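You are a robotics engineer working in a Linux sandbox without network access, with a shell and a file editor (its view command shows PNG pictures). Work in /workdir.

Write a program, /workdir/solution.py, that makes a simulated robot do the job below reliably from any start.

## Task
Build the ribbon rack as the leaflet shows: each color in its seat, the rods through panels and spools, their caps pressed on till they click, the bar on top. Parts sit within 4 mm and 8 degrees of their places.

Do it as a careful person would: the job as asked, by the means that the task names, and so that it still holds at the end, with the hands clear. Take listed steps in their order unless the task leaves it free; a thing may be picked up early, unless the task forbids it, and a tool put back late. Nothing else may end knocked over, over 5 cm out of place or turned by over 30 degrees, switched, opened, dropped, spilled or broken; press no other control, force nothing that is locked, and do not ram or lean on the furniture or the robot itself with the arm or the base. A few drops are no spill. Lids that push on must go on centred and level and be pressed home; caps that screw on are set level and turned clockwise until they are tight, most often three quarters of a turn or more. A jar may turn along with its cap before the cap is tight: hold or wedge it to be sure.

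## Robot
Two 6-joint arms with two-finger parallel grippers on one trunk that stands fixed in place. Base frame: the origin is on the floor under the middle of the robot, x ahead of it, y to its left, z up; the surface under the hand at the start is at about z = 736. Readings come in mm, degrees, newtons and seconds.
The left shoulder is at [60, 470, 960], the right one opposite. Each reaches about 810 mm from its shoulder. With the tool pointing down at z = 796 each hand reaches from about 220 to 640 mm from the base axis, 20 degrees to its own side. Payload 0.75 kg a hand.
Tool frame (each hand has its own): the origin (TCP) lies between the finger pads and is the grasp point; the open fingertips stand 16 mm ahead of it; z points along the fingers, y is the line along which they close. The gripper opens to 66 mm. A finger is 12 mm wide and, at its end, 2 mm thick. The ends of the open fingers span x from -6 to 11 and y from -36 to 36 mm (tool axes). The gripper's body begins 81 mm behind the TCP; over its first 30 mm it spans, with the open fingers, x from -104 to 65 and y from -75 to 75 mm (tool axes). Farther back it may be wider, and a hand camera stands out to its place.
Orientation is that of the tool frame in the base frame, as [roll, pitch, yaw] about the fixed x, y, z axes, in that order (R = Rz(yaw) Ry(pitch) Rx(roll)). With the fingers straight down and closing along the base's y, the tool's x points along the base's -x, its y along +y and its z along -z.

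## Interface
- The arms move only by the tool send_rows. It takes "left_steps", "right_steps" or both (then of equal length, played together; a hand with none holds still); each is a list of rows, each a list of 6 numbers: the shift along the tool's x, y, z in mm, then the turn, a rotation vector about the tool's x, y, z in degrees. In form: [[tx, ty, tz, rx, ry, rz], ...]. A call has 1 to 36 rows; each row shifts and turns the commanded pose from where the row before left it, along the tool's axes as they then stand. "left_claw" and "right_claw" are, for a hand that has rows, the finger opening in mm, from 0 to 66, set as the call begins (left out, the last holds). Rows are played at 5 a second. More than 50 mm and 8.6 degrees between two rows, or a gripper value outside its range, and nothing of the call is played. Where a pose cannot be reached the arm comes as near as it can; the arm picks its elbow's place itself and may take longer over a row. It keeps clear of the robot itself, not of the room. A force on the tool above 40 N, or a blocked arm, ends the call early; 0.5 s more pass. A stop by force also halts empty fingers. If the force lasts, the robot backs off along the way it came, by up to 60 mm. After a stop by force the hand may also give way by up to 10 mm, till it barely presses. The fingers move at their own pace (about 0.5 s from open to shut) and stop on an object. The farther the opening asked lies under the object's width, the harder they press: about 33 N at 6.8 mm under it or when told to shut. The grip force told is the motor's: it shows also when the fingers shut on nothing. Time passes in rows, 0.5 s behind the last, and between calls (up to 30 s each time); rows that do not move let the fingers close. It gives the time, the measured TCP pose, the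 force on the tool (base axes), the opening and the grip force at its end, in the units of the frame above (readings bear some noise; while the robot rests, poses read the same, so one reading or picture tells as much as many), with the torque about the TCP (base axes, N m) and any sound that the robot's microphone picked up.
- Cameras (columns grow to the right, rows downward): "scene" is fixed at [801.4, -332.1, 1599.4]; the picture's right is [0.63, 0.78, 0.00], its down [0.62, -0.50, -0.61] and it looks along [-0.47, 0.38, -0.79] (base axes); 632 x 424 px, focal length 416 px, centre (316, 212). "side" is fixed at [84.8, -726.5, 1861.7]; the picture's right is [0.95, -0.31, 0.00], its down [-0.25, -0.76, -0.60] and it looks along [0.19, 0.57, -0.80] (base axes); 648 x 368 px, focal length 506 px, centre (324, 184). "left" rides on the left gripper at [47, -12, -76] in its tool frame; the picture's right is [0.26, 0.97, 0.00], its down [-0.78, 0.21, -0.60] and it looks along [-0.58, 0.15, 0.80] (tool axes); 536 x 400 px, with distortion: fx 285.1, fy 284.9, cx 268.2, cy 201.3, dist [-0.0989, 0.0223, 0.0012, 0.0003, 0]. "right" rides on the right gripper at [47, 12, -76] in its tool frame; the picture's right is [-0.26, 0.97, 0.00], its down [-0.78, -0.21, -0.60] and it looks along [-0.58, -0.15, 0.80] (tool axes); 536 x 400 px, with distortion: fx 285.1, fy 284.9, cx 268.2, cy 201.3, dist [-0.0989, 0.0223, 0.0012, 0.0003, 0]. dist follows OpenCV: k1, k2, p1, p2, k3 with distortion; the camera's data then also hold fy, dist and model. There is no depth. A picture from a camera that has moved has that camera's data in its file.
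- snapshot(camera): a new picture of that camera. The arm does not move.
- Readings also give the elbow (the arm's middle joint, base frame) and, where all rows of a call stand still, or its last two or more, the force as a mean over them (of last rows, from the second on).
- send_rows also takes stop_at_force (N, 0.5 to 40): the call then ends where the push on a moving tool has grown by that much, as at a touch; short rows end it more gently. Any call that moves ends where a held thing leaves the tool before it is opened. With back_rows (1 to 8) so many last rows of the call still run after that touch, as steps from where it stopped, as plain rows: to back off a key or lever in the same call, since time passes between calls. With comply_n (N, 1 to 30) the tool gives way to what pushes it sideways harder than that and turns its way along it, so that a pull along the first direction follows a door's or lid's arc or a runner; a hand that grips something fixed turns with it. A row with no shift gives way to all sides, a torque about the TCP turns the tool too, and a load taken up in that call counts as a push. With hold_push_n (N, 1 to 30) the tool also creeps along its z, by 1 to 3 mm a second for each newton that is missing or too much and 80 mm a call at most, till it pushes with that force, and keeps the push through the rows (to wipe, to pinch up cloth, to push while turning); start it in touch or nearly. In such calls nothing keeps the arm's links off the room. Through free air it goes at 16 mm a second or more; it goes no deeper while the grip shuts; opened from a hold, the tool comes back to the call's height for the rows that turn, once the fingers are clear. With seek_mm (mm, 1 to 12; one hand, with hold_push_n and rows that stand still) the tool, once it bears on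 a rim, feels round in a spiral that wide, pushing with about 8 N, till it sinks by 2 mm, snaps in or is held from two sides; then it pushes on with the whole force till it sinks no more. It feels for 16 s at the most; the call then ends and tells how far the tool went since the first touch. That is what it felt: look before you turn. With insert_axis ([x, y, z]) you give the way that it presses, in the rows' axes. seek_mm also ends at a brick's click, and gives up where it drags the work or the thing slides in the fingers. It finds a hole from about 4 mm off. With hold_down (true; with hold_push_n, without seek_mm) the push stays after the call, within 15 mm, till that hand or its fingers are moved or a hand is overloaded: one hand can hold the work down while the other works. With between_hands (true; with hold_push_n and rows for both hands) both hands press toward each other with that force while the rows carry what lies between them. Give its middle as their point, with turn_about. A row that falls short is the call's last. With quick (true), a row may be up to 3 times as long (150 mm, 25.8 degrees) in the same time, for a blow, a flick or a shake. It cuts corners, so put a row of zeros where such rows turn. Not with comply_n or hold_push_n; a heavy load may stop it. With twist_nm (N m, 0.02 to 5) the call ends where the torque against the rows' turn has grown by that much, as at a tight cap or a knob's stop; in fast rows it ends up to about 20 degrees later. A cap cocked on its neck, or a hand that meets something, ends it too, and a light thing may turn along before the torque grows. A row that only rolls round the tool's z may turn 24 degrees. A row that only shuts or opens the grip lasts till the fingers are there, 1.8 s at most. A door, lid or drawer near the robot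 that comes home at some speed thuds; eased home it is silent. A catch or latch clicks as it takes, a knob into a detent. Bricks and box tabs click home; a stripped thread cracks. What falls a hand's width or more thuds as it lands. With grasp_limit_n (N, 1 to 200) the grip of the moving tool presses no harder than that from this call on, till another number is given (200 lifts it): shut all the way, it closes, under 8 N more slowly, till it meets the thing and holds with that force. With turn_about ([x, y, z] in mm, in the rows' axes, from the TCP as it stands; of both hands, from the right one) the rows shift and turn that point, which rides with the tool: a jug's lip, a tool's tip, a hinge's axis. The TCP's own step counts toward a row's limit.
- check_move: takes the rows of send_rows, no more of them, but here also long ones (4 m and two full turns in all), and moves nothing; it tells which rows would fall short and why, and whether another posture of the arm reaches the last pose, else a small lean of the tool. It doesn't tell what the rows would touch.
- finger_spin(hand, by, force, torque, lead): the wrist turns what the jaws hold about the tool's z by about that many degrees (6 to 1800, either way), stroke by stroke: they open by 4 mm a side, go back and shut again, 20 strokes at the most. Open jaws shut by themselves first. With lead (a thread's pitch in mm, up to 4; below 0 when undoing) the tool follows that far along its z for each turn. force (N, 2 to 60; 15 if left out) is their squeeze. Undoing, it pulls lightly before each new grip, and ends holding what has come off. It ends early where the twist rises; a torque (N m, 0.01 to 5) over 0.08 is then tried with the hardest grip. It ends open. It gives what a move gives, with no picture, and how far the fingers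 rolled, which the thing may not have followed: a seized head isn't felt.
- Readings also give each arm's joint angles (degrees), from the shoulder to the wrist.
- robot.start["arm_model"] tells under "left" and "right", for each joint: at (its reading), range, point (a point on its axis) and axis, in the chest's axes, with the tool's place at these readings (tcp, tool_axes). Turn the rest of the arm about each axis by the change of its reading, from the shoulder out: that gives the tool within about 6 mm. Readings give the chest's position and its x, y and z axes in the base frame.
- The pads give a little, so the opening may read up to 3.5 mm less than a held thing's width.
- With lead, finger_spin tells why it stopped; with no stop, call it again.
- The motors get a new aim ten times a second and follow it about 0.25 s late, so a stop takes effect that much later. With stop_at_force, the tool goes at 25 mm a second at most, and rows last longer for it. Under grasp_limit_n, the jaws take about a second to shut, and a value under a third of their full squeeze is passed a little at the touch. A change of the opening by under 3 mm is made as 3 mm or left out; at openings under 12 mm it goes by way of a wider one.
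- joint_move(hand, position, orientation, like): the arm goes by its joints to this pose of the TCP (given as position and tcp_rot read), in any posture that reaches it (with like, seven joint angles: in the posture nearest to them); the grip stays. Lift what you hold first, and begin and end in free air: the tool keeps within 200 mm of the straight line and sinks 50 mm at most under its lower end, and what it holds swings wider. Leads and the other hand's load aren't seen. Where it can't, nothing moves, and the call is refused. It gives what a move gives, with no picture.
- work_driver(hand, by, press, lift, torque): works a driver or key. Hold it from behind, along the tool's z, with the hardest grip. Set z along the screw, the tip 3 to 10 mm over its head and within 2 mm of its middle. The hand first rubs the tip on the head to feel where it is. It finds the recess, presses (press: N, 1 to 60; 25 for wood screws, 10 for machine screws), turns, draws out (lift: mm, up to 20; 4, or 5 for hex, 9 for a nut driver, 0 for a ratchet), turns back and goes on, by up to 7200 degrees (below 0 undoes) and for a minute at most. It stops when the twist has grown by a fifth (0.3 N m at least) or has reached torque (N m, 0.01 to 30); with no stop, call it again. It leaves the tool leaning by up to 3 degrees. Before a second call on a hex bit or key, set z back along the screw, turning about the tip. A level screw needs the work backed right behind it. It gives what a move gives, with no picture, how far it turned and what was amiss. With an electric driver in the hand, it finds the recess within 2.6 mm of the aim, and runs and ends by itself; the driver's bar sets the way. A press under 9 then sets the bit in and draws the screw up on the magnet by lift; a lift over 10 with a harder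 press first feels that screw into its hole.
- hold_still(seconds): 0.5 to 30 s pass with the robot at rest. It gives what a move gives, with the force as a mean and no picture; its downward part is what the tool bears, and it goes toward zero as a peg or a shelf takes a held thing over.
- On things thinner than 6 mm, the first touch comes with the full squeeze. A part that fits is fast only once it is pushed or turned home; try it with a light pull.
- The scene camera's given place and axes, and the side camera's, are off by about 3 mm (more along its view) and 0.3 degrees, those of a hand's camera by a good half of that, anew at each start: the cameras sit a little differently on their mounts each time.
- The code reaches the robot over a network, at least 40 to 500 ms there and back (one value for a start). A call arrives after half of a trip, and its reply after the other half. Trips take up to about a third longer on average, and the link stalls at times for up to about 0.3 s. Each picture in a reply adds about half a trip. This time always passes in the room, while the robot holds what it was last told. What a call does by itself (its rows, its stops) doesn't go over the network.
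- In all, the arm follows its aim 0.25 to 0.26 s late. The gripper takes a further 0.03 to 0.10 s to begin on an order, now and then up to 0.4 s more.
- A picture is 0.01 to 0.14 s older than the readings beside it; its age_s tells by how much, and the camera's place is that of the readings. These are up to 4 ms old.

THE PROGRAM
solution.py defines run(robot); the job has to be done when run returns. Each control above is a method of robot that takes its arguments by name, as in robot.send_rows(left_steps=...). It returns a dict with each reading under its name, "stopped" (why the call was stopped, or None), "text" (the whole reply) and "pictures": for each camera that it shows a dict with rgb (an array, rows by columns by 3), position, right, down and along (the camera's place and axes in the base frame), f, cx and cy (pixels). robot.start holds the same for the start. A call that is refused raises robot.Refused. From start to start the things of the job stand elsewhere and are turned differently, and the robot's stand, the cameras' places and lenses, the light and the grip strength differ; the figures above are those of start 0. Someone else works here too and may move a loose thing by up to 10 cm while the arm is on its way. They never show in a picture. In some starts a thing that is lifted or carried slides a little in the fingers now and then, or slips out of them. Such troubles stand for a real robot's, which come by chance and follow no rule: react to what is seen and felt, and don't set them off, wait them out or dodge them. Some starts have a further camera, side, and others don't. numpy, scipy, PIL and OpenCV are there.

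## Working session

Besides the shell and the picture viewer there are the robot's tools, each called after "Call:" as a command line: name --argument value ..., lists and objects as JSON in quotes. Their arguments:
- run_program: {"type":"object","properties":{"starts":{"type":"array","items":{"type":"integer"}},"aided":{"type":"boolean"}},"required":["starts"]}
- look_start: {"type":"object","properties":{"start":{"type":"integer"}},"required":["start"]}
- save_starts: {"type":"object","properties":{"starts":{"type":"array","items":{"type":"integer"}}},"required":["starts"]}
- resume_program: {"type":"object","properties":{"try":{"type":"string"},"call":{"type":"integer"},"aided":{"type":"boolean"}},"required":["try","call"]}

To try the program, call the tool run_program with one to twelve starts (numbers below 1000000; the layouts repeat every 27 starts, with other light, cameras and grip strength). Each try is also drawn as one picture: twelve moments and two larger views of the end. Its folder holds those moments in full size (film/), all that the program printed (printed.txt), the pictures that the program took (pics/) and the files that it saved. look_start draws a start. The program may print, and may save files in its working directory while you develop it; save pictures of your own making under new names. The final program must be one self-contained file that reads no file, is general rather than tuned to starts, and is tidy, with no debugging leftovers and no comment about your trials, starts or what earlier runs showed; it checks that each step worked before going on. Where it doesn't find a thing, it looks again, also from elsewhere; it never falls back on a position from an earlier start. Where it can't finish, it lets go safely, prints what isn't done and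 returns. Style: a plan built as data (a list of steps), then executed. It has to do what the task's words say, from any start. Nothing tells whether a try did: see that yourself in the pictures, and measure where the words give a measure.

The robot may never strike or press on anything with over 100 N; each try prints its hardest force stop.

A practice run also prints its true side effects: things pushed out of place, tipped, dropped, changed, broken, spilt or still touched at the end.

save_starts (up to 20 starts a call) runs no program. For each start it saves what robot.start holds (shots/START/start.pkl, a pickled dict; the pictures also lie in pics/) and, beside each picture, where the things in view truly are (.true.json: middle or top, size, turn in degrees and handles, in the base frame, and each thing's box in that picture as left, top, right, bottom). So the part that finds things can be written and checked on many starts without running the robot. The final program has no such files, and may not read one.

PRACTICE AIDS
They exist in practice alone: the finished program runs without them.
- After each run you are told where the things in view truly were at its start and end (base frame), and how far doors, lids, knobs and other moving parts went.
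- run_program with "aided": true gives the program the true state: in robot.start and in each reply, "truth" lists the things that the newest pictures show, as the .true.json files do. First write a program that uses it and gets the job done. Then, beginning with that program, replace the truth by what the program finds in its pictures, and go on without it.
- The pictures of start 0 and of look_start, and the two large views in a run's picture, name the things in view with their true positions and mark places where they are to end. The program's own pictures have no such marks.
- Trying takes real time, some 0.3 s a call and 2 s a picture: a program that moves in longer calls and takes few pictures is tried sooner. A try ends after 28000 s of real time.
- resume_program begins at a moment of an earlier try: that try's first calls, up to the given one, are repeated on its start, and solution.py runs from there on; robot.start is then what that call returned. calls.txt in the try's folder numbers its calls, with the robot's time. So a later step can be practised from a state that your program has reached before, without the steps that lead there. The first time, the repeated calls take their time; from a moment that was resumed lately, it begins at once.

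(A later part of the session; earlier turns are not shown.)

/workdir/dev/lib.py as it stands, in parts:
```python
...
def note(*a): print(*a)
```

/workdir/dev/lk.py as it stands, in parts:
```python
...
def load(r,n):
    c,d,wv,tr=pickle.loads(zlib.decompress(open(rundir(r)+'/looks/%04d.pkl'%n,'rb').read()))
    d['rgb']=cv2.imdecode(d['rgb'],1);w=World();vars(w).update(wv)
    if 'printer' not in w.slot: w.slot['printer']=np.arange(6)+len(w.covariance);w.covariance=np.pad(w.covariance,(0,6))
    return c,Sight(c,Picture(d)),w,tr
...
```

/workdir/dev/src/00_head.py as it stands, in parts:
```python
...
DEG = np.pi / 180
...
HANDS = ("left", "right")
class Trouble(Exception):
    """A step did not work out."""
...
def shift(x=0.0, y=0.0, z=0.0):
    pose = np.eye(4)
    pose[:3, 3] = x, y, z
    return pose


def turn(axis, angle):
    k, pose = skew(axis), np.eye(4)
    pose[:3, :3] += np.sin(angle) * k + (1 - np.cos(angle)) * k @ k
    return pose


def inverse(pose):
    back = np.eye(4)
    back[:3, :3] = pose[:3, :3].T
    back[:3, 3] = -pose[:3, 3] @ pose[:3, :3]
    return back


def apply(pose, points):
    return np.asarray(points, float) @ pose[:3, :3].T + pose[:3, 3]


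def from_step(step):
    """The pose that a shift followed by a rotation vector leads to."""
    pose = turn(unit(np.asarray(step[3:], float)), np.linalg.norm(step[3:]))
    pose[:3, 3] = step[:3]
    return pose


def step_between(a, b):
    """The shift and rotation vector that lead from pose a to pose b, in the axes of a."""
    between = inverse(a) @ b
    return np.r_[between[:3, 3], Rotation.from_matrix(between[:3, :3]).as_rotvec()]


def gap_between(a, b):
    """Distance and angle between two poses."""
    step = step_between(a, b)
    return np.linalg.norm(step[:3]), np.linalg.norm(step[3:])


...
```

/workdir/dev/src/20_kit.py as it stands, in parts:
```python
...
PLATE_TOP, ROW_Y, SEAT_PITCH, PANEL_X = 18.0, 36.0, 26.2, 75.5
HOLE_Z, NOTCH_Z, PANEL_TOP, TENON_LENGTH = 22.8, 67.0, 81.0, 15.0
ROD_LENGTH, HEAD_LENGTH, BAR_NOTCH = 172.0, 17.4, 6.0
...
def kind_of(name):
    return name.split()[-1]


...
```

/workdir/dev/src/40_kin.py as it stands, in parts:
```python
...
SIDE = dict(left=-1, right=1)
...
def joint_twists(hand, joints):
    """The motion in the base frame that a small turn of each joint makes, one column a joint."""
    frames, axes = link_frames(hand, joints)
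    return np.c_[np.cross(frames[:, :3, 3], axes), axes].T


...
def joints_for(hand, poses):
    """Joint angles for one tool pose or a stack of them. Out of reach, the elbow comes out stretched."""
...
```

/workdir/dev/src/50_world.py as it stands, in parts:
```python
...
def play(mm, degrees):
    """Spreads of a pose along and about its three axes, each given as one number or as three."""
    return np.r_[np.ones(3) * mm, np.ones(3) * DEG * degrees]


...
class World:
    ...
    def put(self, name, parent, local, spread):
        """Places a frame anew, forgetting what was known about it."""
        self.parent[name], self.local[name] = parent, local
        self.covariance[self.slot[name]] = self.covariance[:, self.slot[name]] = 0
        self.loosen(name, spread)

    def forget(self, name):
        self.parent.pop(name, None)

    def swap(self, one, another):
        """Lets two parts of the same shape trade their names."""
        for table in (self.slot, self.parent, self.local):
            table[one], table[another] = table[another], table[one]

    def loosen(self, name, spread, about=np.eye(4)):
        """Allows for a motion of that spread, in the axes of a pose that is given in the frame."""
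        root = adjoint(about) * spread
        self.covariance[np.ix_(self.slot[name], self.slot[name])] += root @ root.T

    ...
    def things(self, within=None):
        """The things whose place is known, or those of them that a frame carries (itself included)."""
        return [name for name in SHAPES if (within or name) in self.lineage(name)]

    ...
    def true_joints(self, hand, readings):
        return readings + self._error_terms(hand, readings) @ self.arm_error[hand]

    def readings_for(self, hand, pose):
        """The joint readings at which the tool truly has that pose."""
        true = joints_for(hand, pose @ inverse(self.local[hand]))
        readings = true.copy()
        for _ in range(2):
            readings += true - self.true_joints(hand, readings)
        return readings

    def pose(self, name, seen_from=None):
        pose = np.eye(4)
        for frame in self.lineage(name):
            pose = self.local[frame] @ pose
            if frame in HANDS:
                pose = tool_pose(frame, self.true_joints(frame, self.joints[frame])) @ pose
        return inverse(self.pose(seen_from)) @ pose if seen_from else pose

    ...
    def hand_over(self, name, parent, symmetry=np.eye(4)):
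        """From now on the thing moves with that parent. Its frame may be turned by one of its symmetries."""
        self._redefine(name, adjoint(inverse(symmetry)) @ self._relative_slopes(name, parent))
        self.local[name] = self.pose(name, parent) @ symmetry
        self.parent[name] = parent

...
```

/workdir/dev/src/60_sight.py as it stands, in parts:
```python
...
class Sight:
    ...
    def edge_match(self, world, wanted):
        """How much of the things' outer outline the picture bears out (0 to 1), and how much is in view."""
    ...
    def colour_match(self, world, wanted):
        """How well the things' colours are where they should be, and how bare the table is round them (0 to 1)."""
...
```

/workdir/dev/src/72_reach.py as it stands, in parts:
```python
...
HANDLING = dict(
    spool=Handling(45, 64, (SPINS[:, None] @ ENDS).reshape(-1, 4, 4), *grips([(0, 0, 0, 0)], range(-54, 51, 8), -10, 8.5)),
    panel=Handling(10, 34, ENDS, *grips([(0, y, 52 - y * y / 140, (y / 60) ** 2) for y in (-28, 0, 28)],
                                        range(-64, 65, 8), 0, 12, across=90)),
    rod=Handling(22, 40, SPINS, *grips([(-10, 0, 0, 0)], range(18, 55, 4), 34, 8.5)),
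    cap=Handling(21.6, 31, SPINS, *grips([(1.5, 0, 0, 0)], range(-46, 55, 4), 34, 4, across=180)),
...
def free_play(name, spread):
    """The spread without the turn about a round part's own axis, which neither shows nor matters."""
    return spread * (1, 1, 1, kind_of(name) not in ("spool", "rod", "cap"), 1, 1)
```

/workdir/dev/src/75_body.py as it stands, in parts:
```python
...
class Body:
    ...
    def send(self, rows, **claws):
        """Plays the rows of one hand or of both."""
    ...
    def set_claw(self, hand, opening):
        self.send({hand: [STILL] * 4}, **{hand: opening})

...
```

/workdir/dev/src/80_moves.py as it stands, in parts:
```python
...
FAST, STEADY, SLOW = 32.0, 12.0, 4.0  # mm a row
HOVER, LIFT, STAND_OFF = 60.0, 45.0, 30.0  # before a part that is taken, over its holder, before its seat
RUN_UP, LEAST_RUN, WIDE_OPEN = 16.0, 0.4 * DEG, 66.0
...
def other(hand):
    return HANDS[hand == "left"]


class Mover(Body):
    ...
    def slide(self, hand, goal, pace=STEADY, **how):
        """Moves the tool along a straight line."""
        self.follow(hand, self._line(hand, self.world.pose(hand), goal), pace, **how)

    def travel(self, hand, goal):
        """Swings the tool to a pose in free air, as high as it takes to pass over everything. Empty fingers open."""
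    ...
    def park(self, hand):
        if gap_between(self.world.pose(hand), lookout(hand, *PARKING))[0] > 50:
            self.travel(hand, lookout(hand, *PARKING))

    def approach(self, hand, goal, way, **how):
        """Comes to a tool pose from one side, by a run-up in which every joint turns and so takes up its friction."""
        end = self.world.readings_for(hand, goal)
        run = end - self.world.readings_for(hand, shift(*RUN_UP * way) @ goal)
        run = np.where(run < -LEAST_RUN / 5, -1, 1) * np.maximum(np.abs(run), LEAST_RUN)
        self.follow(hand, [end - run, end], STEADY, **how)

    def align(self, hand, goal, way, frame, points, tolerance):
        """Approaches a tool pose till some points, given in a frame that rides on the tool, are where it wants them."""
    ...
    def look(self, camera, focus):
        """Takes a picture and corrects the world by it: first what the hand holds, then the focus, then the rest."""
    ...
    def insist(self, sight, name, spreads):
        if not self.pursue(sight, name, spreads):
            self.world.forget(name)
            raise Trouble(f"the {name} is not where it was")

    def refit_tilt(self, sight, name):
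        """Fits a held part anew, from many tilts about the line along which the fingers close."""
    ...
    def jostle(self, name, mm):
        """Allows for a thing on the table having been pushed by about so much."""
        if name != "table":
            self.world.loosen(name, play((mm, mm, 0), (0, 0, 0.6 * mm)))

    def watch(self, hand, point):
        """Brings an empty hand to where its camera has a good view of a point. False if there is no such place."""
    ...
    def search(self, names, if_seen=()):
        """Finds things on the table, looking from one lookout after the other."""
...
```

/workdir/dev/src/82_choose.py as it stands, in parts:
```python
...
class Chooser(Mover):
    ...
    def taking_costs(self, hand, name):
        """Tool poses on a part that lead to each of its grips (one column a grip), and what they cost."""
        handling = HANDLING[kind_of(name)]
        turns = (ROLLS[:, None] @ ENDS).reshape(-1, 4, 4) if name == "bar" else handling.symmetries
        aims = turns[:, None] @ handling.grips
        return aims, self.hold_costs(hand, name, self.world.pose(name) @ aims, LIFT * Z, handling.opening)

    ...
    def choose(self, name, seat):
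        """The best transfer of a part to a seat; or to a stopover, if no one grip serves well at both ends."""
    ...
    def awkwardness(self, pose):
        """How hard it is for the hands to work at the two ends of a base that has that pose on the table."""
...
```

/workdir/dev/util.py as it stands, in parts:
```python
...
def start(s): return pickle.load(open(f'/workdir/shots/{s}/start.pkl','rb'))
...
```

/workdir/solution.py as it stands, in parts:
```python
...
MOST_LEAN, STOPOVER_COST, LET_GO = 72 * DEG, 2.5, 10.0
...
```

```bash
cd /workdir/dev && cat lib.py && export OMP_NUM_THREADS=1 OPENBLAS_NUM_THREADS=1 && python - <<'E'
import json,glob
for s in list(range(27))+[28,55,82]:
    T={}
    for f in glob.glob('/workdir/shots/%d/pics/*.true.json'%s):
        d=json.load(open(f))
        for t in (d if isinstance(d,list) else d.get('things',[])): T[t['name']]=t
    b=[t for n,t in T.items() if 'base' in n]
    print(s,[{k:v for k,v in t.items() if k not in('box','size')} for t in b])
E
```

```text
import glob,sys,time,re
for f in sorted(glob.glob('/workdir/dev/src/*.py')): exec(compile(open(f).read(),f,'exec'))
from util import *
np.set_printoptions(precision=2,suppress=True,linewidth=200)
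def T_of(p,rpy):
    T=shift(*p);T[:3,:3]=Rotation.from_euler('xyz',rpy,degrees=True).as_matrix();return T
def kit_poses(T):
    g=lambda n:[t for t in T if n in t['name']]
    c=lambda t:np.array(t['centre'],float)
    b=g('base')[0];zt=b['centre'][2]-16
    mk=lambda xy,a:shift(xy[0],xy[1],0)@turn(Z,a)
    ang=lambda v:np.arctan2(v[1],v[0])
    out=dict(base=mk(c(b),b['yaw']*DEG))
    if g('bar'): out['bar']=mk(c(g('bar')[0]),g('bar')[0]['yaw']*DEG)
    for n,cs in (('first tray','teal yellow black red purple'),('second tray','green brown orange pink blue')):
        I=[i for i,k in enumerate(cs.split()) if g(k+' ribbon')]
        if len(I)>=2:
            C=np.array([c(g(cs.split()[i]+' ribbon')[0]) for i in I]);f=np.polyfit(np.array(I)-2,C,1);out[n]=mk(f[1],ang(f[0]))
    if len(g('panel'))==2:
        ps=g('panel');a=ps[0]['yaw']*DEG;out['stand']=mk((c(ps[0])+c(ps[1]))/2,a)@shift(-25)
    if len(g('rod'))==2:
        rs=g('rod');out['cradle']=mk((c(rs[0])+c(rs[1]))/2,(rs[0]['yaw']+90)*DEG)@shift(-77)
    return zt,out
def start_world(st):
    w=World();S={}
    for h in HANDS:
        T=T_of(st[h+'_position'],st[h+'_tcp_rot']);w.read_arm(h,joints_for(h,T),st[h+'_gripper_width'])
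    for c,d in st['pictures'].items():
        p=Picture(d);S[c]=Sight(c,p)
        if c in HANDS: w.put(c+' camera',c,inverse(w.pose(c))@p.told_pose,play((1.7,1.7,2.5),.2))
        else: w.put(c+' camera',None,p.told_pose,play((3,3,6),.35))
    return w,S
def true_world(s,w,sd=1):
    zt,K=kit_poses(truth(s));w.put('table',None,shift(z=zt),play((0,0,.4*sd),0))
    for n,T in K.items():
        w.put(n,'table',T,play((.6*sd,.6*sd,0),(0,0,.5*sd)))
        for p,L in PACKING[n].items(): w.put(p,n,L,play(.3,.3))
    return w
def draw(S,w,names=None,s=1.5,g=.7,flip=None):
    names=names or w.things()+[h for h in HANDS if S.frame.startswith(h)]
    o,mem,wt=S._outline(w,names)
    im=cv2.resize((255*(np.clip(S.picture.rgb,0,255)/255)**g).astype(np.uint8),None,fx=s,fy=s,interpolation=cv2.INTER_CUBIC)
    if len(mem):
        off,wo=o.search(4);m=(wo*np.exp(-.5*(off/.7)**2)).sum(1)
        for i,u in enumerate(o.pixels): cv2.circle(im,(int((u[0]+.5)*s),int((u[1]+.5)*s)),1 if s>1.7 else 0,(0,255,0) if m[i]>.2 else (255,0,255),-1)
    return im[::-1,::-1].copy() if S.frame[0] in 'lr' else im
def note(*a): print(*a)
0 [{'name': 'oak rack base', 'centre': [413.0, 69.0, 751.0], 'yaw': -98.0, 'tilt': 0, 'foot_top_z': [735.0, 767.0]}]
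1 [{'name': 'oak rack base', 'centre': [467.0, 47.0, 766.0], 'yaw': -80.0, 'tilt': 0, 'foot_top_z': [750.0, 782.0]}]
2 [{'name': 'oak rack base', 'centre': [515.0, -17.0, 764.0], 'yaw': -85.0, 'tilt': 0, 'foot_top_z': [748.0, 780.0]}]
3 [{'name': 'oak rack base', 'centre': [381.0, 440.0, 749.0], 'yaw': -81.0, 'tilt': 0, 'foot_top_z': [733.0, 765.0]}]
4 [{'name': 'oak rack base', 'centre': [459.0, 25.0, 753.0], 'yaw': 117.0, 'tilt': 0, 'foot_top_z': [737.0, 769.0]}]
5 [{'name': 'oak rack base', 'centre': [462.0, 98.0, 760.0], 'yaw': -76.0, 'tilt': 0, 'foot_top_z': [744.0, 776.0]}]
6 [{'name': 'oak rack base', 'centre': [468.0, 133.0, 757.0], 'yaw': -72.0, 'tilt': 0, 'foot_top_z': [741.0, 773.0]}]
7 [{'name': 'oak rack base', 'centre': [439.0, 207.0, 762.0], 'yaw': -86.0, 'tilt': 0, 'foot_top_z': [746.0, 778.0]}]
8 [{'name': 'oak rack base', 'centre': [428.0, 153.0, 753.0], 'yaw': -81.0, 'tilt': 0, 'foot_top_z': [737.0, 769.0]}]
9 [{'name': 'oak rack base', 'centre': [464.0, 89.0, 764.0], 'yaw': -80.0, 'tilt': 0, 'foot_top_z': [748.0, 780.0]}]
10 [{'name': 'oak rack base', 'centre': [448.0, 37.0, 752.0], 'yaw': -85.0, 'tilt': 0, 'foot_top_z': [736.0, 768.0]}]
11 [{'name': 'oak rack base', 'centre': [506.0, 61.0, 764.0], 'yaw': -83.0, 'tilt': 0, 'foot_top_z': [748.0, 780.0]}]
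12 [{'name': 'oak rack base', 'centre': [473.0, -7.0, 748.0], 'yaw': 92.0, 'tilt': 0, 'foot_top_z': [732.0, 764.0]}]
13 [{'name': 'oak rack base', 'centre': [467.0, 44.0, 766.0], 'yaw': 109.0, 'tilt': 0, 'foot_top_z': [750.0, 782.0]}]
14 [{'name': 'oak rack base', 'centre': [452.0, 121.0, 749.0], 'yaw': -86.0, 'tilt': 0, 'foot_top_z': [733.0, 765.0]}]
15 [{'name': 'oak rack base', 'centre': [470.0, 35.0, 748.0], 'yaw': -90.0, 'tilt': 0, 'foot_top_z': [732.0, 764.0]}]
16 [{'name': 'oak rack base', 'centre': [465.0, 114.0, 761.0], 'yaw': 13.0, 'tilt': 0, 'foot_top_z': [745.0, 777.0]}]
17 [{'name': 'oak rack base', 'centre': [454.0, 90.0, 749.0], 'yaw': -81.0, 'tilt': 0, 'foot_top_z': [733.0, 765.0]}]
18 [{'name': 'oak rack base', 'centre': [458.0, 93.0, 752.0], 'yaw': -81.0, 'tilt': 0, 'foot_top_z': [736.0, 768.0]}]
19 [{'name': 'oak rack base', 'centre': [520.0, 26.0, 753.0], 'yaw': -83.0, 'tilt': 0, 'foot_top_z': [737.0, 769.0]}]
20 [{'name': 'oak rack base', 'centre': [424.0, 30.0, 763.0], 'yaw': -88.0, 'tilt': 0, 'foot_top_z': [747.0, 779.0]}]
21 [{'name': 'oak rack base', 'centre': [509.0, 64.0, 759.0], 'yaw': -81.0, 'tilt': 0, 'foot_top_z': [743.0, 775.0]}]
22 [{'name': 'oak rack base', 'centre': [438.0, 82.0, 763.0], 'yaw': -82.0, 'tilt': 0, 'foot_top_z': [747.0, 779.0]}]
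23 [{'name': 'oak rack base', 'centre': [427.0, -42.0, 755.0], 'yaw': 94.0, 'tilt': 0, 'foot_top_z': [739.0, 771.0]}]
24 [{'name': 'oak rack base', 'centre': [487.0, 132.0, 751.0], 'yaw': -93.0, 'tilt': 0, 'foot_top_z': [735.0, 767.0]}]
25 [{'name': 'oak rack base', 'centre': [440.0, 20.0, 756.0], 'yaw': -99.0, 'tilt': 0, 'foot_top_z': [740.0, 772.0]}]
26 [{'name': 'oak rack base', 'centre': [485.0, -38.0, 757.0], 'yaw': -80.0, 'tilt': 0, 'foot_top_z': [741.0, 773.0]}]
28 [{'name': 'oak rack base', 'centre': [472.0, 460.0, 756.0], 'yaw': -80.0, 'tilt': 0, 'foot_top_z': [740.0, 772.0]}]
55 [{'name': 'oak rack base', 'centre': [467.0, 47.0, 762.0], 'yaw': -80.0, 'tilt': 0, 'foot_top_z': [746.0, 778.0]}]
82 [{'name': 'oak rack base', 'centre': [472.0, 460.0, 756.0], 'yaw': -80.0, 'tilt': 0, 'foot_top_z': [740.0, 772.0]}]
```

Call:
look_start --start 12

```text
t: 0.0
left_position: [395.5, 132.0, 965.3]
left_tcp_rot: [179.1, -1.0, 179.7]
left_ft_force: [0.2, 0.7, 0.9]
left_wrist_torque: [-0.01, 0.03, 0.0]
left_gripper_width: 66.0
left_grip_force: 0.0
left_joint angles: [45.2, 25.7, 0.0, 71.9, 0.1, 83.8, 44.9]
left_elbow: [190.0, 340.0, 1205.1]
right_position: [422.6, -305.7, 1033.5]
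right_tcp_rot: [-179.5, -1.2, -179.9]
right_ft_force: [0.6, -0.1, -0.8]
right_wrist_torque: [-0.01, -0.06, -0.01]
right_gripper_width: 66.0
right_grip_force: 0.1
right_joint angles: [24.4, 8.5, 0.0, 84.3, 0.1, 88.5, 24.2]
right_elbow: [154.0, -427.9, 1248.0]
chest position: [0.1, 0.0, 960.1]
chest axes: [[1.0, -0.0004, 0.0], [0.0004, 1.0, 0.0], [0.0, 0.0, 1.0]]
pictures: runs/022_start12/pics/000_scene.png, runs/022_start12/pics/000_right.png, runs/022_start12/pics/000_left.png, runs/022_start12/pics/000_side.png
```

```bash
cd /workdir; ls; ls v | head -50; ls start0 start0/pics; ls dev
```

```text
__pycache__
dev
pics
runs
shots
solution.py
start0
v
a.png
b.png
c.png
m0.png
m1.png
m2.png
m3.png
start0:
pics

start0/pics:
000_left.json
000_left.png
000_right.json
000_right.png
000_scene.json
000_scene.png
000_side.json
000_side.png
a5.py
a6.py
armfit.py
ba.py
ba_state.pkl
cams82.pkl
dims.json
edges.py
fing.json
fing.py
kin.py
kp.py
kp2.py
lib.py
lk.py
meas0.py
mk.sh
o2.py
o3.py
o4.py
o5.py
o6.py
old_choose_handover.py
old_reach_handover.py
old_skills.py
ortho.py
pm.py
src
src_bak3
src_bak4
sub.py
t_aw.py
t_col.py
t_dim.py
t_find.py
t_find2.py
t_lo.py
t_mask.py
t_p2.py
t_plan.py
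t_rod.py
t_s4.py
t_sc.py
t_side.py
t_sq.py
t_top.py
t_v.py
t_v2.py
util.py
wrap.py
x1.py
x2.py
x3.py
x4.py
x5.py
x6.py
x_common.py
zm.py
```

View /workdir/runs/022_start12/pics/000_scene.png

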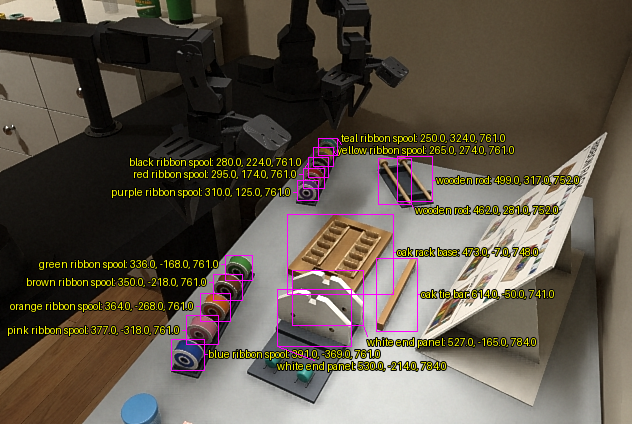

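View /workdir/runs/022_start12/pics/000_left.png

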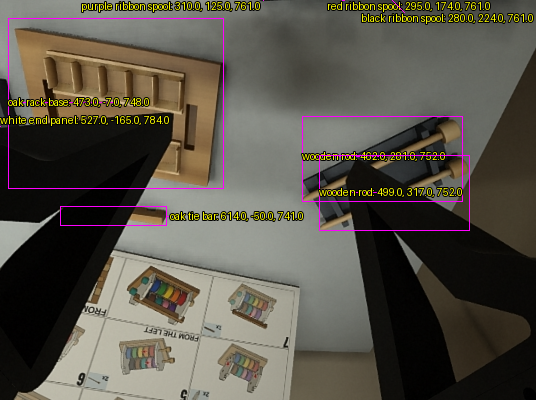

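```bash
cd /workdir; ls pics runs | head -80; python -c "
import pickle;d=pickle.load(open('shots/12/start.pkl','rb'));print(d.keys(), d['pictures'].keys()); print(d['text'][:3000])"; cat shots/12/pics/000_scene.true.json | head -c 3000
```

```text
pics:

runs:
003_start0
007_start28
008_start82
009_start82
010_start27
011_start27
012_start0
012_start22
012_start28
013_start23
014_start23
015_start23
016_start23
017_start104
017_start23
017_start50
017_start77
018_start0
018_start2
018_start4
018_start5
019_start0
020_start0
021_start0
021_start11
021_start2
021_start5
021_start6
021_start7
022_start12
dict_keys(['stopped', 'text', 't', 'left_position', 'left_tcp_rot', 'left_ft_force', 'left_wrist_torque', 'left_gripper_width', 'left_grip_force', 'left_joint angles', 'left_elbow', 'right_position', 'right_tcp_rot', 'right_ft_force', 'right_wrist_torque', 'right_gripper_width', 'right_grip_force', 'right_joint angles', 'right_elbow', 'chest position', 'chest axes', 'pictures', 'arm_model']) dict_keys(['scene', 'right', 'left', 'side'])
t: 0.0
left_position: [395.5, 132.0, 965.3]
left_tcp_rot: [179.1, -1.0, 179.7]
left_ft_force: [0.2, 0.7, 0.9]
left_wrist_torque: [-0.01, 0.03, 0.0]
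left_gripper_width: 66.0
left_grip_force: 0.0
left_joint angles: [45.2, 25.7, 0.0, 71.9, 0.1, 83.8, 44.9]
left_elbow: [190.0, 340.0, 1205.1]
right_position: [422.6, -305.7, 1033.5]
right_tcp_rot: [-179.5, -1.2, -179.9]
right_ft_force: [0.6, -0.1, -0.8]
right_wrist_torque: [-0.01, -0.06, -0.01]
right_gripper_width: 66.0
right_grip_force: 0.1
right_joint angles: [24.4, 8.5, 0.0, 84.3, 0.1, 88.5, 24.2]
right_elbow: [154.0, -427.9, 1248.0]
chest position: [0.1, 0.0, 960.1]
chest axes: [[1.0, -0.0004, 0.0], [0.0004, 1.0, 0.0], [0.0, 0.0, 1.0]]
{"time_s": 0.0, "things": [{"name": "oak rack base", "centre": [473.0, -7.0, 748.0], "size": [200.0, 140.0, 32.0], "yaw": 92.0, "tilt": 0, "foot_top_z": [732.0, 764.0], "box": [287, 214, 393, 294]}, {"name": "red ribbon spool", "centre": [295.0, 174.0, 761.0], "size": [46.0, 46.0, 22.0], "yaw": -163.0, "tilt": 90, "foot_top_z": [738.0, 784.0], "box": [303, 168, 324, 188]}, {"name": "orange ribbon spool", "centre": [364.0, -268.0, 761.0], "size": [46.0, 46.0, 22.0], "yaw": -165.0, "tilt": 90, "foot_top_z": [738.0, 784.0], "box": [200, 293, 230, 321]}, {"name": "yellow ribbon spool", "centre": [265.0, 274.0, 761.0], "size": [46.0, 46.0, 22.0], "yaw": -163.0, "tilt": 90, "foot_top_z": [738.0, 784.0], "box": [313, 147, 333, 166]}, {"name": "green ribbon spool", "centre": [336.0, -168.0, 761.0], "size": [46.0, 46.0, 22.0], "yaw": -165.0, "tilt": 90, "foot_top_z": [738.0, 784.0], "box": [225, 255, 252, 280]}, {"name": "blue ribbon spool", "centre": [391.0, -369.0, 761.0], "size": [46.0, 46.0, 22.0], "yaw": -165.0, "tilt": 90, "foot_top_z": [738.0, 784.0], "box": [171, 339, 204, 370]}, {"name": "purple ribbon spool", "centre": [310.0, 125.0, 761.0], "size": [46.0, 46.0, 22.0], "yaw": -163.0, "tilt": 90, "foot_top_z": [738.0, 784.0], "box": [297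, 180, 318, 200]}, {"name": "pink ribbon spool", "centre": [377.0, -318.0, 761.0], "size": [46.0, 46.0, 22.0], "yaw": -165.0, "tilt": 90, "foot_top_z": [738.0, 784.0], "box": [186, 315, 218, 344]}, {"name": "teal ribbon spool", "centre": [250.0, 324.0, 761.0], "size": [46.0, 46.0, 22.0], "yaw": -163.0, "tilt": 90, "foot_top_z": [738.0, 784.0], "box": [318, 138, 337, 155]}, {"name": "brown ribbon spool", "centre": [350.0, -218.0, 761.0], "size": [46.0, 46.0, 22.0], "yaw": -165.0, "tilt": 90, "foot_top_z": [738.0, 784.0], "box": [213, 274, 242, 300]}, {"name": "black ribbon spool", "centre": [280.0, 224.0, 761.0], "size": [46.0, 46.0, 22.0], "yaw": -163.0, "tilt": 90, "foot_top_z": [738.0, 784.0], "box": [308, 157, 328, 177]}, {"name": "white end panel", "centre": [527.0, -165.0, 784.0], "size": [10.0, 132.0, 96.0], "yaw": -86.0, "tilt": 0, "foot_top_z": [736.0, 832.0], "box": [292, 270, 363, 325]}, {"name": "white end panel", "centre": [530.0, -214.0, 784.0], "size": [10.0, 132.0, 96.0], "yaw": -86.0, "tilt": 0, "foot_top_z": [736.0, 832.0], "box": [277, 289, 351, 346]}, {"name": "wooden rod", "centre": [462.0, 281.0, 752.0], "size": [22.0, 22.0, 190.0], "yaw": -136.0, "tilt": 90, "foot_top_z": [739.0, 765.0], "box": [378, 158, 411, 204]}, {"name": "wooden rod", "centre": [499.0, 317.0, 752.0], "size": [22.0, 22.0, 190.0], "yaw": -136.0, "tilt": 90, "foot_top_z": [739.0, 765.0], "box": [397, 156, 432, 201]}, {"name": "oak tie bar", "centre": [614.0, -50.0, 741.0], "size": [188.0, 12.0, 18.0], "yaw": 94.0, "tilt": 0, "foot_top_z": [732.0, 750.0], "box": [376, 258, 417, 331]}]}
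```

```bash
cd /workdir/dev && cat > src/85_build.py <<'E'
# ---------------------------------------------------------------------------------------------------
# The steps of the job

# Per kind of part: its points that enter a seat first, how truly they have to come (along the seat's axes),
# and whether the other hand has to watch.
Fitting = collections.namedtuple("Fitting", "points tolerance watched")
FITTING = dict(
    base=Fitting([(0, 0, 0)], (3, 3, 2), False),
    spool=Fitting([(0, -14, -18), (0, 14, -18)], (0.9, 1.5, 2), False),
    panel=Fitting([(0, -25, -TENON_LENGTH), (0, 25, -TENON_LENGTH)], (0.6, 0.65, 1.8), True),
    rod=Fitting([(ROD_LENGTH, 0, 0)], (2, 1, 1), False),
    cap=Fitting([(-8.5, 0, 0)], (2, 0.8, 0.8), False),
    bar=Fitting([(-PANEL_X, 0, 0), (PANEL_X, 0, 0)], (0.8, 0.6, 1.8), True))
PRESSES = (0, 4, 8, 12, 16, 20, 24, 28)  # N
IN_PLACE = play(3, 6)
AWKWARD, ATTEMPTS = 12.0, 8


def off_axis(name, pose, seat):
    """The angle by which a part is turned from the nearest of its symmetric poses in a seat."""
    turned = inverse(pose) @ seat.pose @ HANDLING[kind_of(name)].symmetries
    return Rotation.from_matrix(turned[:, :3, :3]).magnitude().min()


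def nudge(name, seat, attempt, distance):
    """A small motion in the holder's axes for a part that has caught: a shift, or a tilt if it is far in."""
    aside = 0.35 * attempt ** 0.8 * turn(seat.way, 2.4 * attempt)[:3, 1] * FITTING[kind_of(name)].tolerance
    depth = seat.entry - distance
    if depth < 40:
        return shift(*aside)
    pivot = shift(*seat.pose[:3, 3] - seat.way * depth / 4)
    return pivot @ from_step(np.r_[0, 0, 0, np.cross(3 * aside / depth, seat.way)]) @ inverse(pivot)


class Builder(Chooser):
    """Carries out the steps of the plan."""

    def find_missing(self):
        """Looks for all things whose place is not known."""
        missing = [name for name in SEARCH_ORDER if name not in self.world.parent]
        if missing:
            self.search(missing, if_seen=[] if self.bare.any() else ["printer"])
        if self.world.parent["base"] == "table" and self.world.pose("base")[1, 0] > 0:
            self.world.hand_over("base", "table", turn(Z, np.pi))

    def offset(self, name, seat):
        """How far a part is from a seat, in the holder's axes."""
        return self.world.pose(name, seat.holder)[:3, 3] - seat.pose[:3, 3]

    def is_seated(self, name, seat):
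        return (self.world.parent.get(name) == seat.holder and np.linalg.norm(self.offset(name, seat)) < IN_PLACE[0]
                and off_axis(name, self.world.local[name], seat) < IN_PLACE[3])

    def grips(self, hand, name):
        return -5 < self.world.opening[hand] - HANDLING[kind_of(name)].width < 3

    def grasp(self, hand, name, aim):
        """Shuts the fingers on a part, with the tool at that pose on it."""
        world, handling = self.world, HANDLING[kind_of(name)]
        self.travel(hand, world.pose(name) @ aim @ shift(z=-HOVER))
        self.insist(self.look(hand, name), name, [play(0, 0), play(4, 8)])
        way = -(world.pose(name) @ aim)[:3, 2]
        self.approach(hand, world.pose(name) @ aim @ shift(z=-18), way, claw=handling.opening)
        self.look(hand, name)
        self.align(hand, world.pose(name) @ aim, way, np.eye(4), [(3, 0, 10)], (1.3, 1, 1.3))
        self.set_claw(hand, 0)
        note("grasp", name, world.opening[hand], self.reply[f"{hand}_grip_force"])
        if not self.grips(hand, name):
            raise Trouble(f"the {name} is not between the fingers")

    def take(self, name, seat, transfer):
        """Picks a part up, or draws it out if it is stuck halfway into its seat."""
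        world, hand = self.world, transfer.hand
        holder, along = world.parent[name], self.offset(name, seat) @ seat.way
        engaged = along < seat.entry and np.linalg.norm(self.offset(name, seat) - along * seat.way) < 5
        self.park(other(hand))
        self.grasp(hand, name, transfer.aim)
        tool, place = world.pose(hand), world.local[name]
        world.put(name, hand, inverse(transfer.grip), free_play(name, play(1.5, 2.5)))
        self.jostle(holder, 1.5)
        way_out = self.way_of(seat) * (seat.entry + STAND_OFF - along) if engaged else LIFT * Z
        self.slide(hand, shift(*way_out) @ tool, 1.5 * SLOW)
        try:
            self.look(hand, holder)
        except Trouble:  # the holder has come along: set both down again
            self.slide(hand, tool, SLOW, touching=True)
            world.put(name, holder, place, free_play(name, play(2, 4)))
            raise
        note("in hand", step_between(inverse(transfer.grip), world.local[name]) / play(1, 1))

    def pick(self, name, seat):
        """Sees to it that a hand holds the part, or its twin if that is easier to get. Tells where it is to go."""
        transfer = self.choose(name, seat)
        twin = name.replace("first", "second")
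        if twin != name and self.world.parent[name] == self.world.parent.get(twin) != "base":
            rival = self.choose(twin, seat)
            if rival.cost < transfer.cost:
                self.world.swap(name, twin)
                transfer = rival
        note("choice", transfer.cost, transfer.hand, transfer.seat.holder, transfer.seat.pose[:3, 3], "lean", np.arccos(-transfer.grip[2, 2]) / DEG)
        if np.isinf(transfer.cost):
            raise Trouble(f"the {name} is out of reach")
        if self.world.parent[name] not in HANDS:
            self.take(name, seat, transfer)
        return transfer

    def tool_at(self, name, transfer, distance, nudged=np.eye(4)):
        """The tool's pose that has the part so far before its seat."""
        return (self.world.pose(transfer.seat.holder) @ nudged @ shift(*distance * transfer.seat.way) @ transfer.goal
                @ self.world.pose(transfer.hand, name))

    def lead_in(self, name, transfer):
        """Lines the held part up with its seat and moves it in. Where it catches, it comes again a little aside."""
        world, hand, seat, fitting = self.world, transfer.hand, transfer.seat, FITTING[kind_of(name)]
        tool_at, way = functools.partial(self.tool_at, name, transfer), self.way_of(seat)
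        self.travel(hand, shift(z=12) @ tool_at(seat.entry + STAND_OFF))
        watched = fitting.watched and self.watch(other(hand), world.pose(name)[:3, 3] - 20 * Z)

        def distance_seen():
            if watched:
                self.look(other(hand), seat.holder)
            sight = self.look(hand, seat.holder)
            if kind_of(name) == "rod" and self.offset(name, seat) @ seat.way > seat.entry + 15:
                self.refit_tilt(sight, name)
            if not self.grips(hand, name):
                raise Trouble(f"the {name} has slipped out of the fingers")
            if np.any(np.array(gap_between(world.pose(hand, name), transfer.grip)) > (7, 10 * DEG)):
                raise Trouble(f"the {name} has slid in the fingers")
            return self.offset(name, seat) @ seat.way

        distance = distance_seen()
        try:
            for attempt in range(8):
                nudged = nudge(name, seat, attempt, distance)
                if distance > seat.entry - min(12, seat.entry / 3):
                    self.approach(hand, tool_at(seat.entry + 8), way)
                    distance = distance_seen()
                    self.align(hand, tool_at(seat.entry + 2.5, nudged), way,
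                               world.local[name] @ inverse(transfer.goal) @ seat.pose, *fitting[:2])
                for stage in [stage for stage in seat.stages if stage < min(distance, seat.entry)]:
                    self.slide(hand, tool_at(stage, nudged), SLOW if stage < 20 else 2 * SLOW, touching=True)
                    self.jostle(seat.holder, 1.5)
                    world.loosen(name, free_play(name, play(0.4, 0.3 if kind_of(name) == "rod" else 0.8)))
                    distance = distance_seen()
                    note(" stage", stage, self.offset(name, seat), step_between(seat.pose, world.pose(name, seat.holder) @ inverse(transfer.goal) @ seat.pose)[3:] / DEG)
                    if distance > stage + 3.5:
                        break
                    nudged = np.eye(4) if kind_of(name) == "rod" else nudged
                else:
                    return
                note("CAUGHT", name, distance)
                self.slide(hand, tool_at(distance + 8), touching=True)
            raise Trouble(f"the {name} does not go in")
        except Trouble:
            self.withdraw(name, transfer)
            raise

    def withdraw(self, name, transfer):
        """Takes the hand back along the way into the seat, so that it is free to rise."""
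        seat, hand = transfer.seat, transfer.hand
        if self.grips(hand, name):
            length = max(0, seat.entry + 10 - self.offset(name, seat) @ seat.way)
            self.slide(hand, shift(*self.way_of(seat) * length) @ self.world.pose(hand), touching=True)

    def open_and_leave(self, hand):
        self.set_claw(hand, min(WIDE_OPEN, self.world.opening[hand] + LET_GO + 1))
        self.slide(hand, self.world.pose(hand) @ shift(z=-HOVER))
        self.set_claw(hand, WIDE_OPEN)

    def let_go(self, name, transfer):
        """Leaves the part and looks where it has come to rest."""
        world, holder = self.world, transfer.seat.holder
        world.put(name, holder, transfer.goal, play(0, 0))
        self.jostle(holder, 0.7)
        self.open_and_leave(transfer.hand)
        sight = self.look(transfer.hand, holder)
        threaded = kind_of(name) == "rod" and holder == "base"
        self.insist(sight, name, [play((3, 0.4, 0.4), 0.2), play((10, 0.6, 0.6), 0.3)] if threaded
                    else [play(1.2, 2), play(6, 12)])
        note("seated", name, self.offset(name, transfer.seat), off_axis(name, world.local[name], transfer.seat) / DEG, sight.edge_match(world, [name]), sight.colour_match(world, [name]))

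    def squeeze(self, aims, forces, way):
        """Takes both hands from one aim (joint readings) to another while their push on each other changes evenly."""
        rows = {}
        for hand in HANDS:
            push, point = -SIDE[hand] * way, apply(self.world.pose(hand), 10 * Z)
            twists = joint_twists(hand, self.world.true_joints(hand, self.world.joints[hand]))
            torques = np.outer(np.linspace(*forces, 6), twists.T @ np.r_[push, np.cross(point, push)] / 1000)
            start, *path = np.linspace(aims[0][hand], aims[1][hand], 6)
            rows[hand] = self.drives[hand].rows(start, path, torques)
        self.send(rows)

    def press_together(self, name, transfer):
        """Presses the cap in the right hand ever harder against the rod in the left. True if it has clicked."""
        world, way, clicks = self.world, self.way_of(transfer.seat), self.clicks
        home = dict(world.joints, right=world.readings_for("right", self.tool_at(name, transfer, 0)))
        aims = [dict(world.joints), home]
        for forces in itertools.pairwise(PRESSES):
            self.squeeze(aims[-2:], forces, way)
            for hand in HANDS:
                note("squeeze", forces, hand, self.world.pose(hand, "base")[:3, 3], (home[hand] - self.world.joints[hand]) / DEG, self.reply[f"{hand}_ft_force"], self.world.opening[hand])
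                note("SQ", json.dumps([hand, forces, self.world.joints[hand].tolist(), joints_for(hand, self.drives[hand].command).tolist(), self.reply[f"{hand}_ft_force"], self.reply[f"{hand}_wrist_torque"], home[hand].tolist(), way.tolist()]))
            aims.append({hand: aims[-1][hand] + 0.7 * (home[hand] - world.joints[hand]) for hand in HANDS})
            if self.clicks > clicks or not self.grips("right", name):
                break
        self.squeeze([aims[-2], dict(world.joints)], (forces[1], 0), way)
        for hand in HANDS:
            note("squeeze", 0, hand, self.world.pose(hand, "base")[:3, 3], (home[hand] - self.world.joints[hand]) / DEG, self.reply[f"{hand}_ft_force"], self.world.opening[hand])
        self.jostle("base", 3)
        return self.clicks > clicks

    def make_handy(self, name):
        """Moves the base if the hands cannot work at both its ends. True once they can."""
        if self.world.parent[name] == "table" and self.awkwardness(self.world.local[name]) < AWKWARD + self.setbacks:
            return True
        self.set_in(name, self.handy_place())
        return False

    def set_in(self, name, seat):
        """Moves a part to its seat, or one stop nearer to it. True once it is seen there."""
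        if not self.is_seated(name, seat):
            transfer = self.pick(name, seat)
            self.lead_in(name, transfer)
            self.let_go(name, transfer)
        return self.is_seated(name, seat)

    def press_on(self, name, seat, rod):
        """Like set_in, for a cap: the left hand holds the rod against the push. True once it has clicked."""
        transfer, clicks = self.pick(name, seat), self.clicks
        if transfer.seat is seat:
            aims, costs = self.taking_costs("left", rod)
            self.grasp("left", rod, aims.reshape(-1, 4, 4)[np.argmin(costs + HANDLING["rod"].grip_costs)])
            self.jostle("base", 1.5)
        self.lead_in(name, transfer)
        if transfer.seat is seat:
            self.press_together(name, transfer)
            self.open_and_leave("left")
        self.let_go(name, transfer)
        return self.clicks > clicks

    def stand_clear(self, _):
        for hand in HANDS:
            self.park(hand)
        return True

    def recover(self):
        """Gets both hands into free air, and notes what they no longer hold."""
        world = self.world
        for hand in HANDS:
            for name in world.things(hand):
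                if not self.grips(hand, name):
                    world.forget(name)
            with contextlib.suppress(Trouble, self.robot.Refused):
                if not world.things(hand):
                    self.open_and_leave(hand)

    def carry_out(self, action, name, *details):
        """Works at a step of the plan till it is done."""
        self.setbacks = 0
        for _ in range(ATTEMPTS):
            try:
                self.find_missing()
                if getattr(self, action)(name, *details):
                    return
            except (Trouble, self.robot.Refused) as trouble:
                print(f"Trouble with the {name}: {trouble}")
                note("TROUBLE", trouble)
                self.setbacks += 1
                self.recover()
        raise Trouble(f"the {name} is not in its place after {ATTEMPTS} attempts")


E
grep -n "squeeze\|TROUBLE\|REPLY" ../runs/021_start0/log.txt | cut -c1-200 | head -40
```

```text
577:[362] TROUBLE the first rod does not go in
726:[450] squeeze (0 6) left [-93.1   37.94  50.24] [-0.03 -0.01  0.   -0.31  0.1  -0.  ] [-4.8, 4.7, 0.1] 20.10
728:[450] squeeze (0 6) right [95.09 40.4  55.32] [ 0.02 -0.04  0.23 -0.26  0.03 -0.28] [-9.4, -11.0, 1.6] 20.90
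730:[451] squeeze (6 12) left [-93.19  38.62  51.79] [ 0.24  0.02 -0.03 -1.11 -0.14  0.2 ] [-4.5, 9.2, 1.0] 20.10
732:[451] squeeze (6 12) right [95.24 41.3  56.57] [ 0.29 -0.07  0.24 -1.04 -0.22 -0.08] [-4.0, -8.8, 0.0] 20.90
734:[452] squeeze (12 18) left [-93.81  40.48  52.73] [ 0.5   0.02 -0.04 -1.69 -0.04  0.2 ] [-0.9, 11.2, 1.4] 20.30
736:[452] squeeze (12 18) right [94.52 44.3  57.73] [ 0.51 -0.07  0.29 -1.65  0.21  0.32] [1.1, -9.6, -1.5] 20.90
738:[453] REPLY None {'heard': 'snap'} ['heard: snap']
739:[453] squeeze (18 24) left [-93.45  41.74  53.73] [ 0.67 -0.   -0.03 -2.4  -0.02  0.5 ] [-0.2, 15.1, 0.5] 20.10
741:[453] squeeze (18 24) right [93.96 45.31 59.  ] [ 0.58 -0.04  0.41 -1.86  0.21  0.32] [-3.8, -15.0, -0.2] 20.90
743:[454] squeeze (24 0) left [-91.58  38.85  50.76] [-0.07 -0.   -0.01 -0.81  0.38  0.4 ] [1.6, -1.1, 0.6] 20.30
745:[454] squeeze (24 0) right [95.42 42.08 55.94] [ 0.15 -0.08  0.46 -0.14 -0.04  0.02] [-2.4, -1.2, 0.7] 20.90
803:[491] squeeze (0 6) left [-91.92 -32.5   51.16] [-0.05 -0.    0.25 -0.27 -0.32 -0.1 ] [-4.7, 6.0, 1.6] 20.30
805:[491] squeeze (0 6) right [ 97.01 -43.6   55.96] [ 0.16  0.19  0.1   0.12  0.13 -0.  ] [3.7, 4.9, -6.0] 20.50
807:[492] squeeze (6 12) left [-91.35 -31.43  52.  ] [ 0.07  0.    0.23 -0.92 -0.29  0.2 ] [-2.9, 8.5, 0.6] 20.30
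809:[492] squeeze (6 12) right [ 96.72 -41.72  56.8 ] [ 0.4   0.21  0.11  1.13  0.34 -0.5 ] [-0.6, -6.6, -2.5] 20.50
811:[493] squeeze (12 18) left [-90.83 -30.72  52.28] [ 0.1  -0.02  0.22 -1.3  -0.18  0.1 ] [-0.4, 10.2, -1.4] 20.30
813:[493] squeeze (12 18) right [ 97.45 -40.25  57.06] [ 0.6   0.24  0.33 -0.58  0.33  1.6 ] [-1.5, -10.7, -1.9] 20.50
815:[494] REPLY None {'heard': 'snap'} ['heard: snap']
816:[494] squeeze (18 24) left [-91.   -29.25  53.69] [ 0.38  0.02  0.21 -2.01 -0.31  0.4 ] [-1.1, 15.2, -0.2] 20.30
818:[494] squeeze (18 24) right [ 96.25 -38.18  58.45] [0.84 0.25 0.36 1.32 0.66 0.1 ] [-1.2, -11.7, -0.3] 20.50
820:[495] squeeze (24 0) left [-88.89 -31.95  51.29] [-0.39 -0.02  0.27 -0.79  0.2   0.5 ] [1.5, -1.7, -0.2] 20.30
822:[495] squeeze (24 0) right [ 97.82 -43.83  55.99] [ 0.16  0.28  0.05 -0.68  0.05  0.5 ] [3.2, 6.1, -6.0] 20.50
837:[507] TROUBLE the bar is not where it was
```

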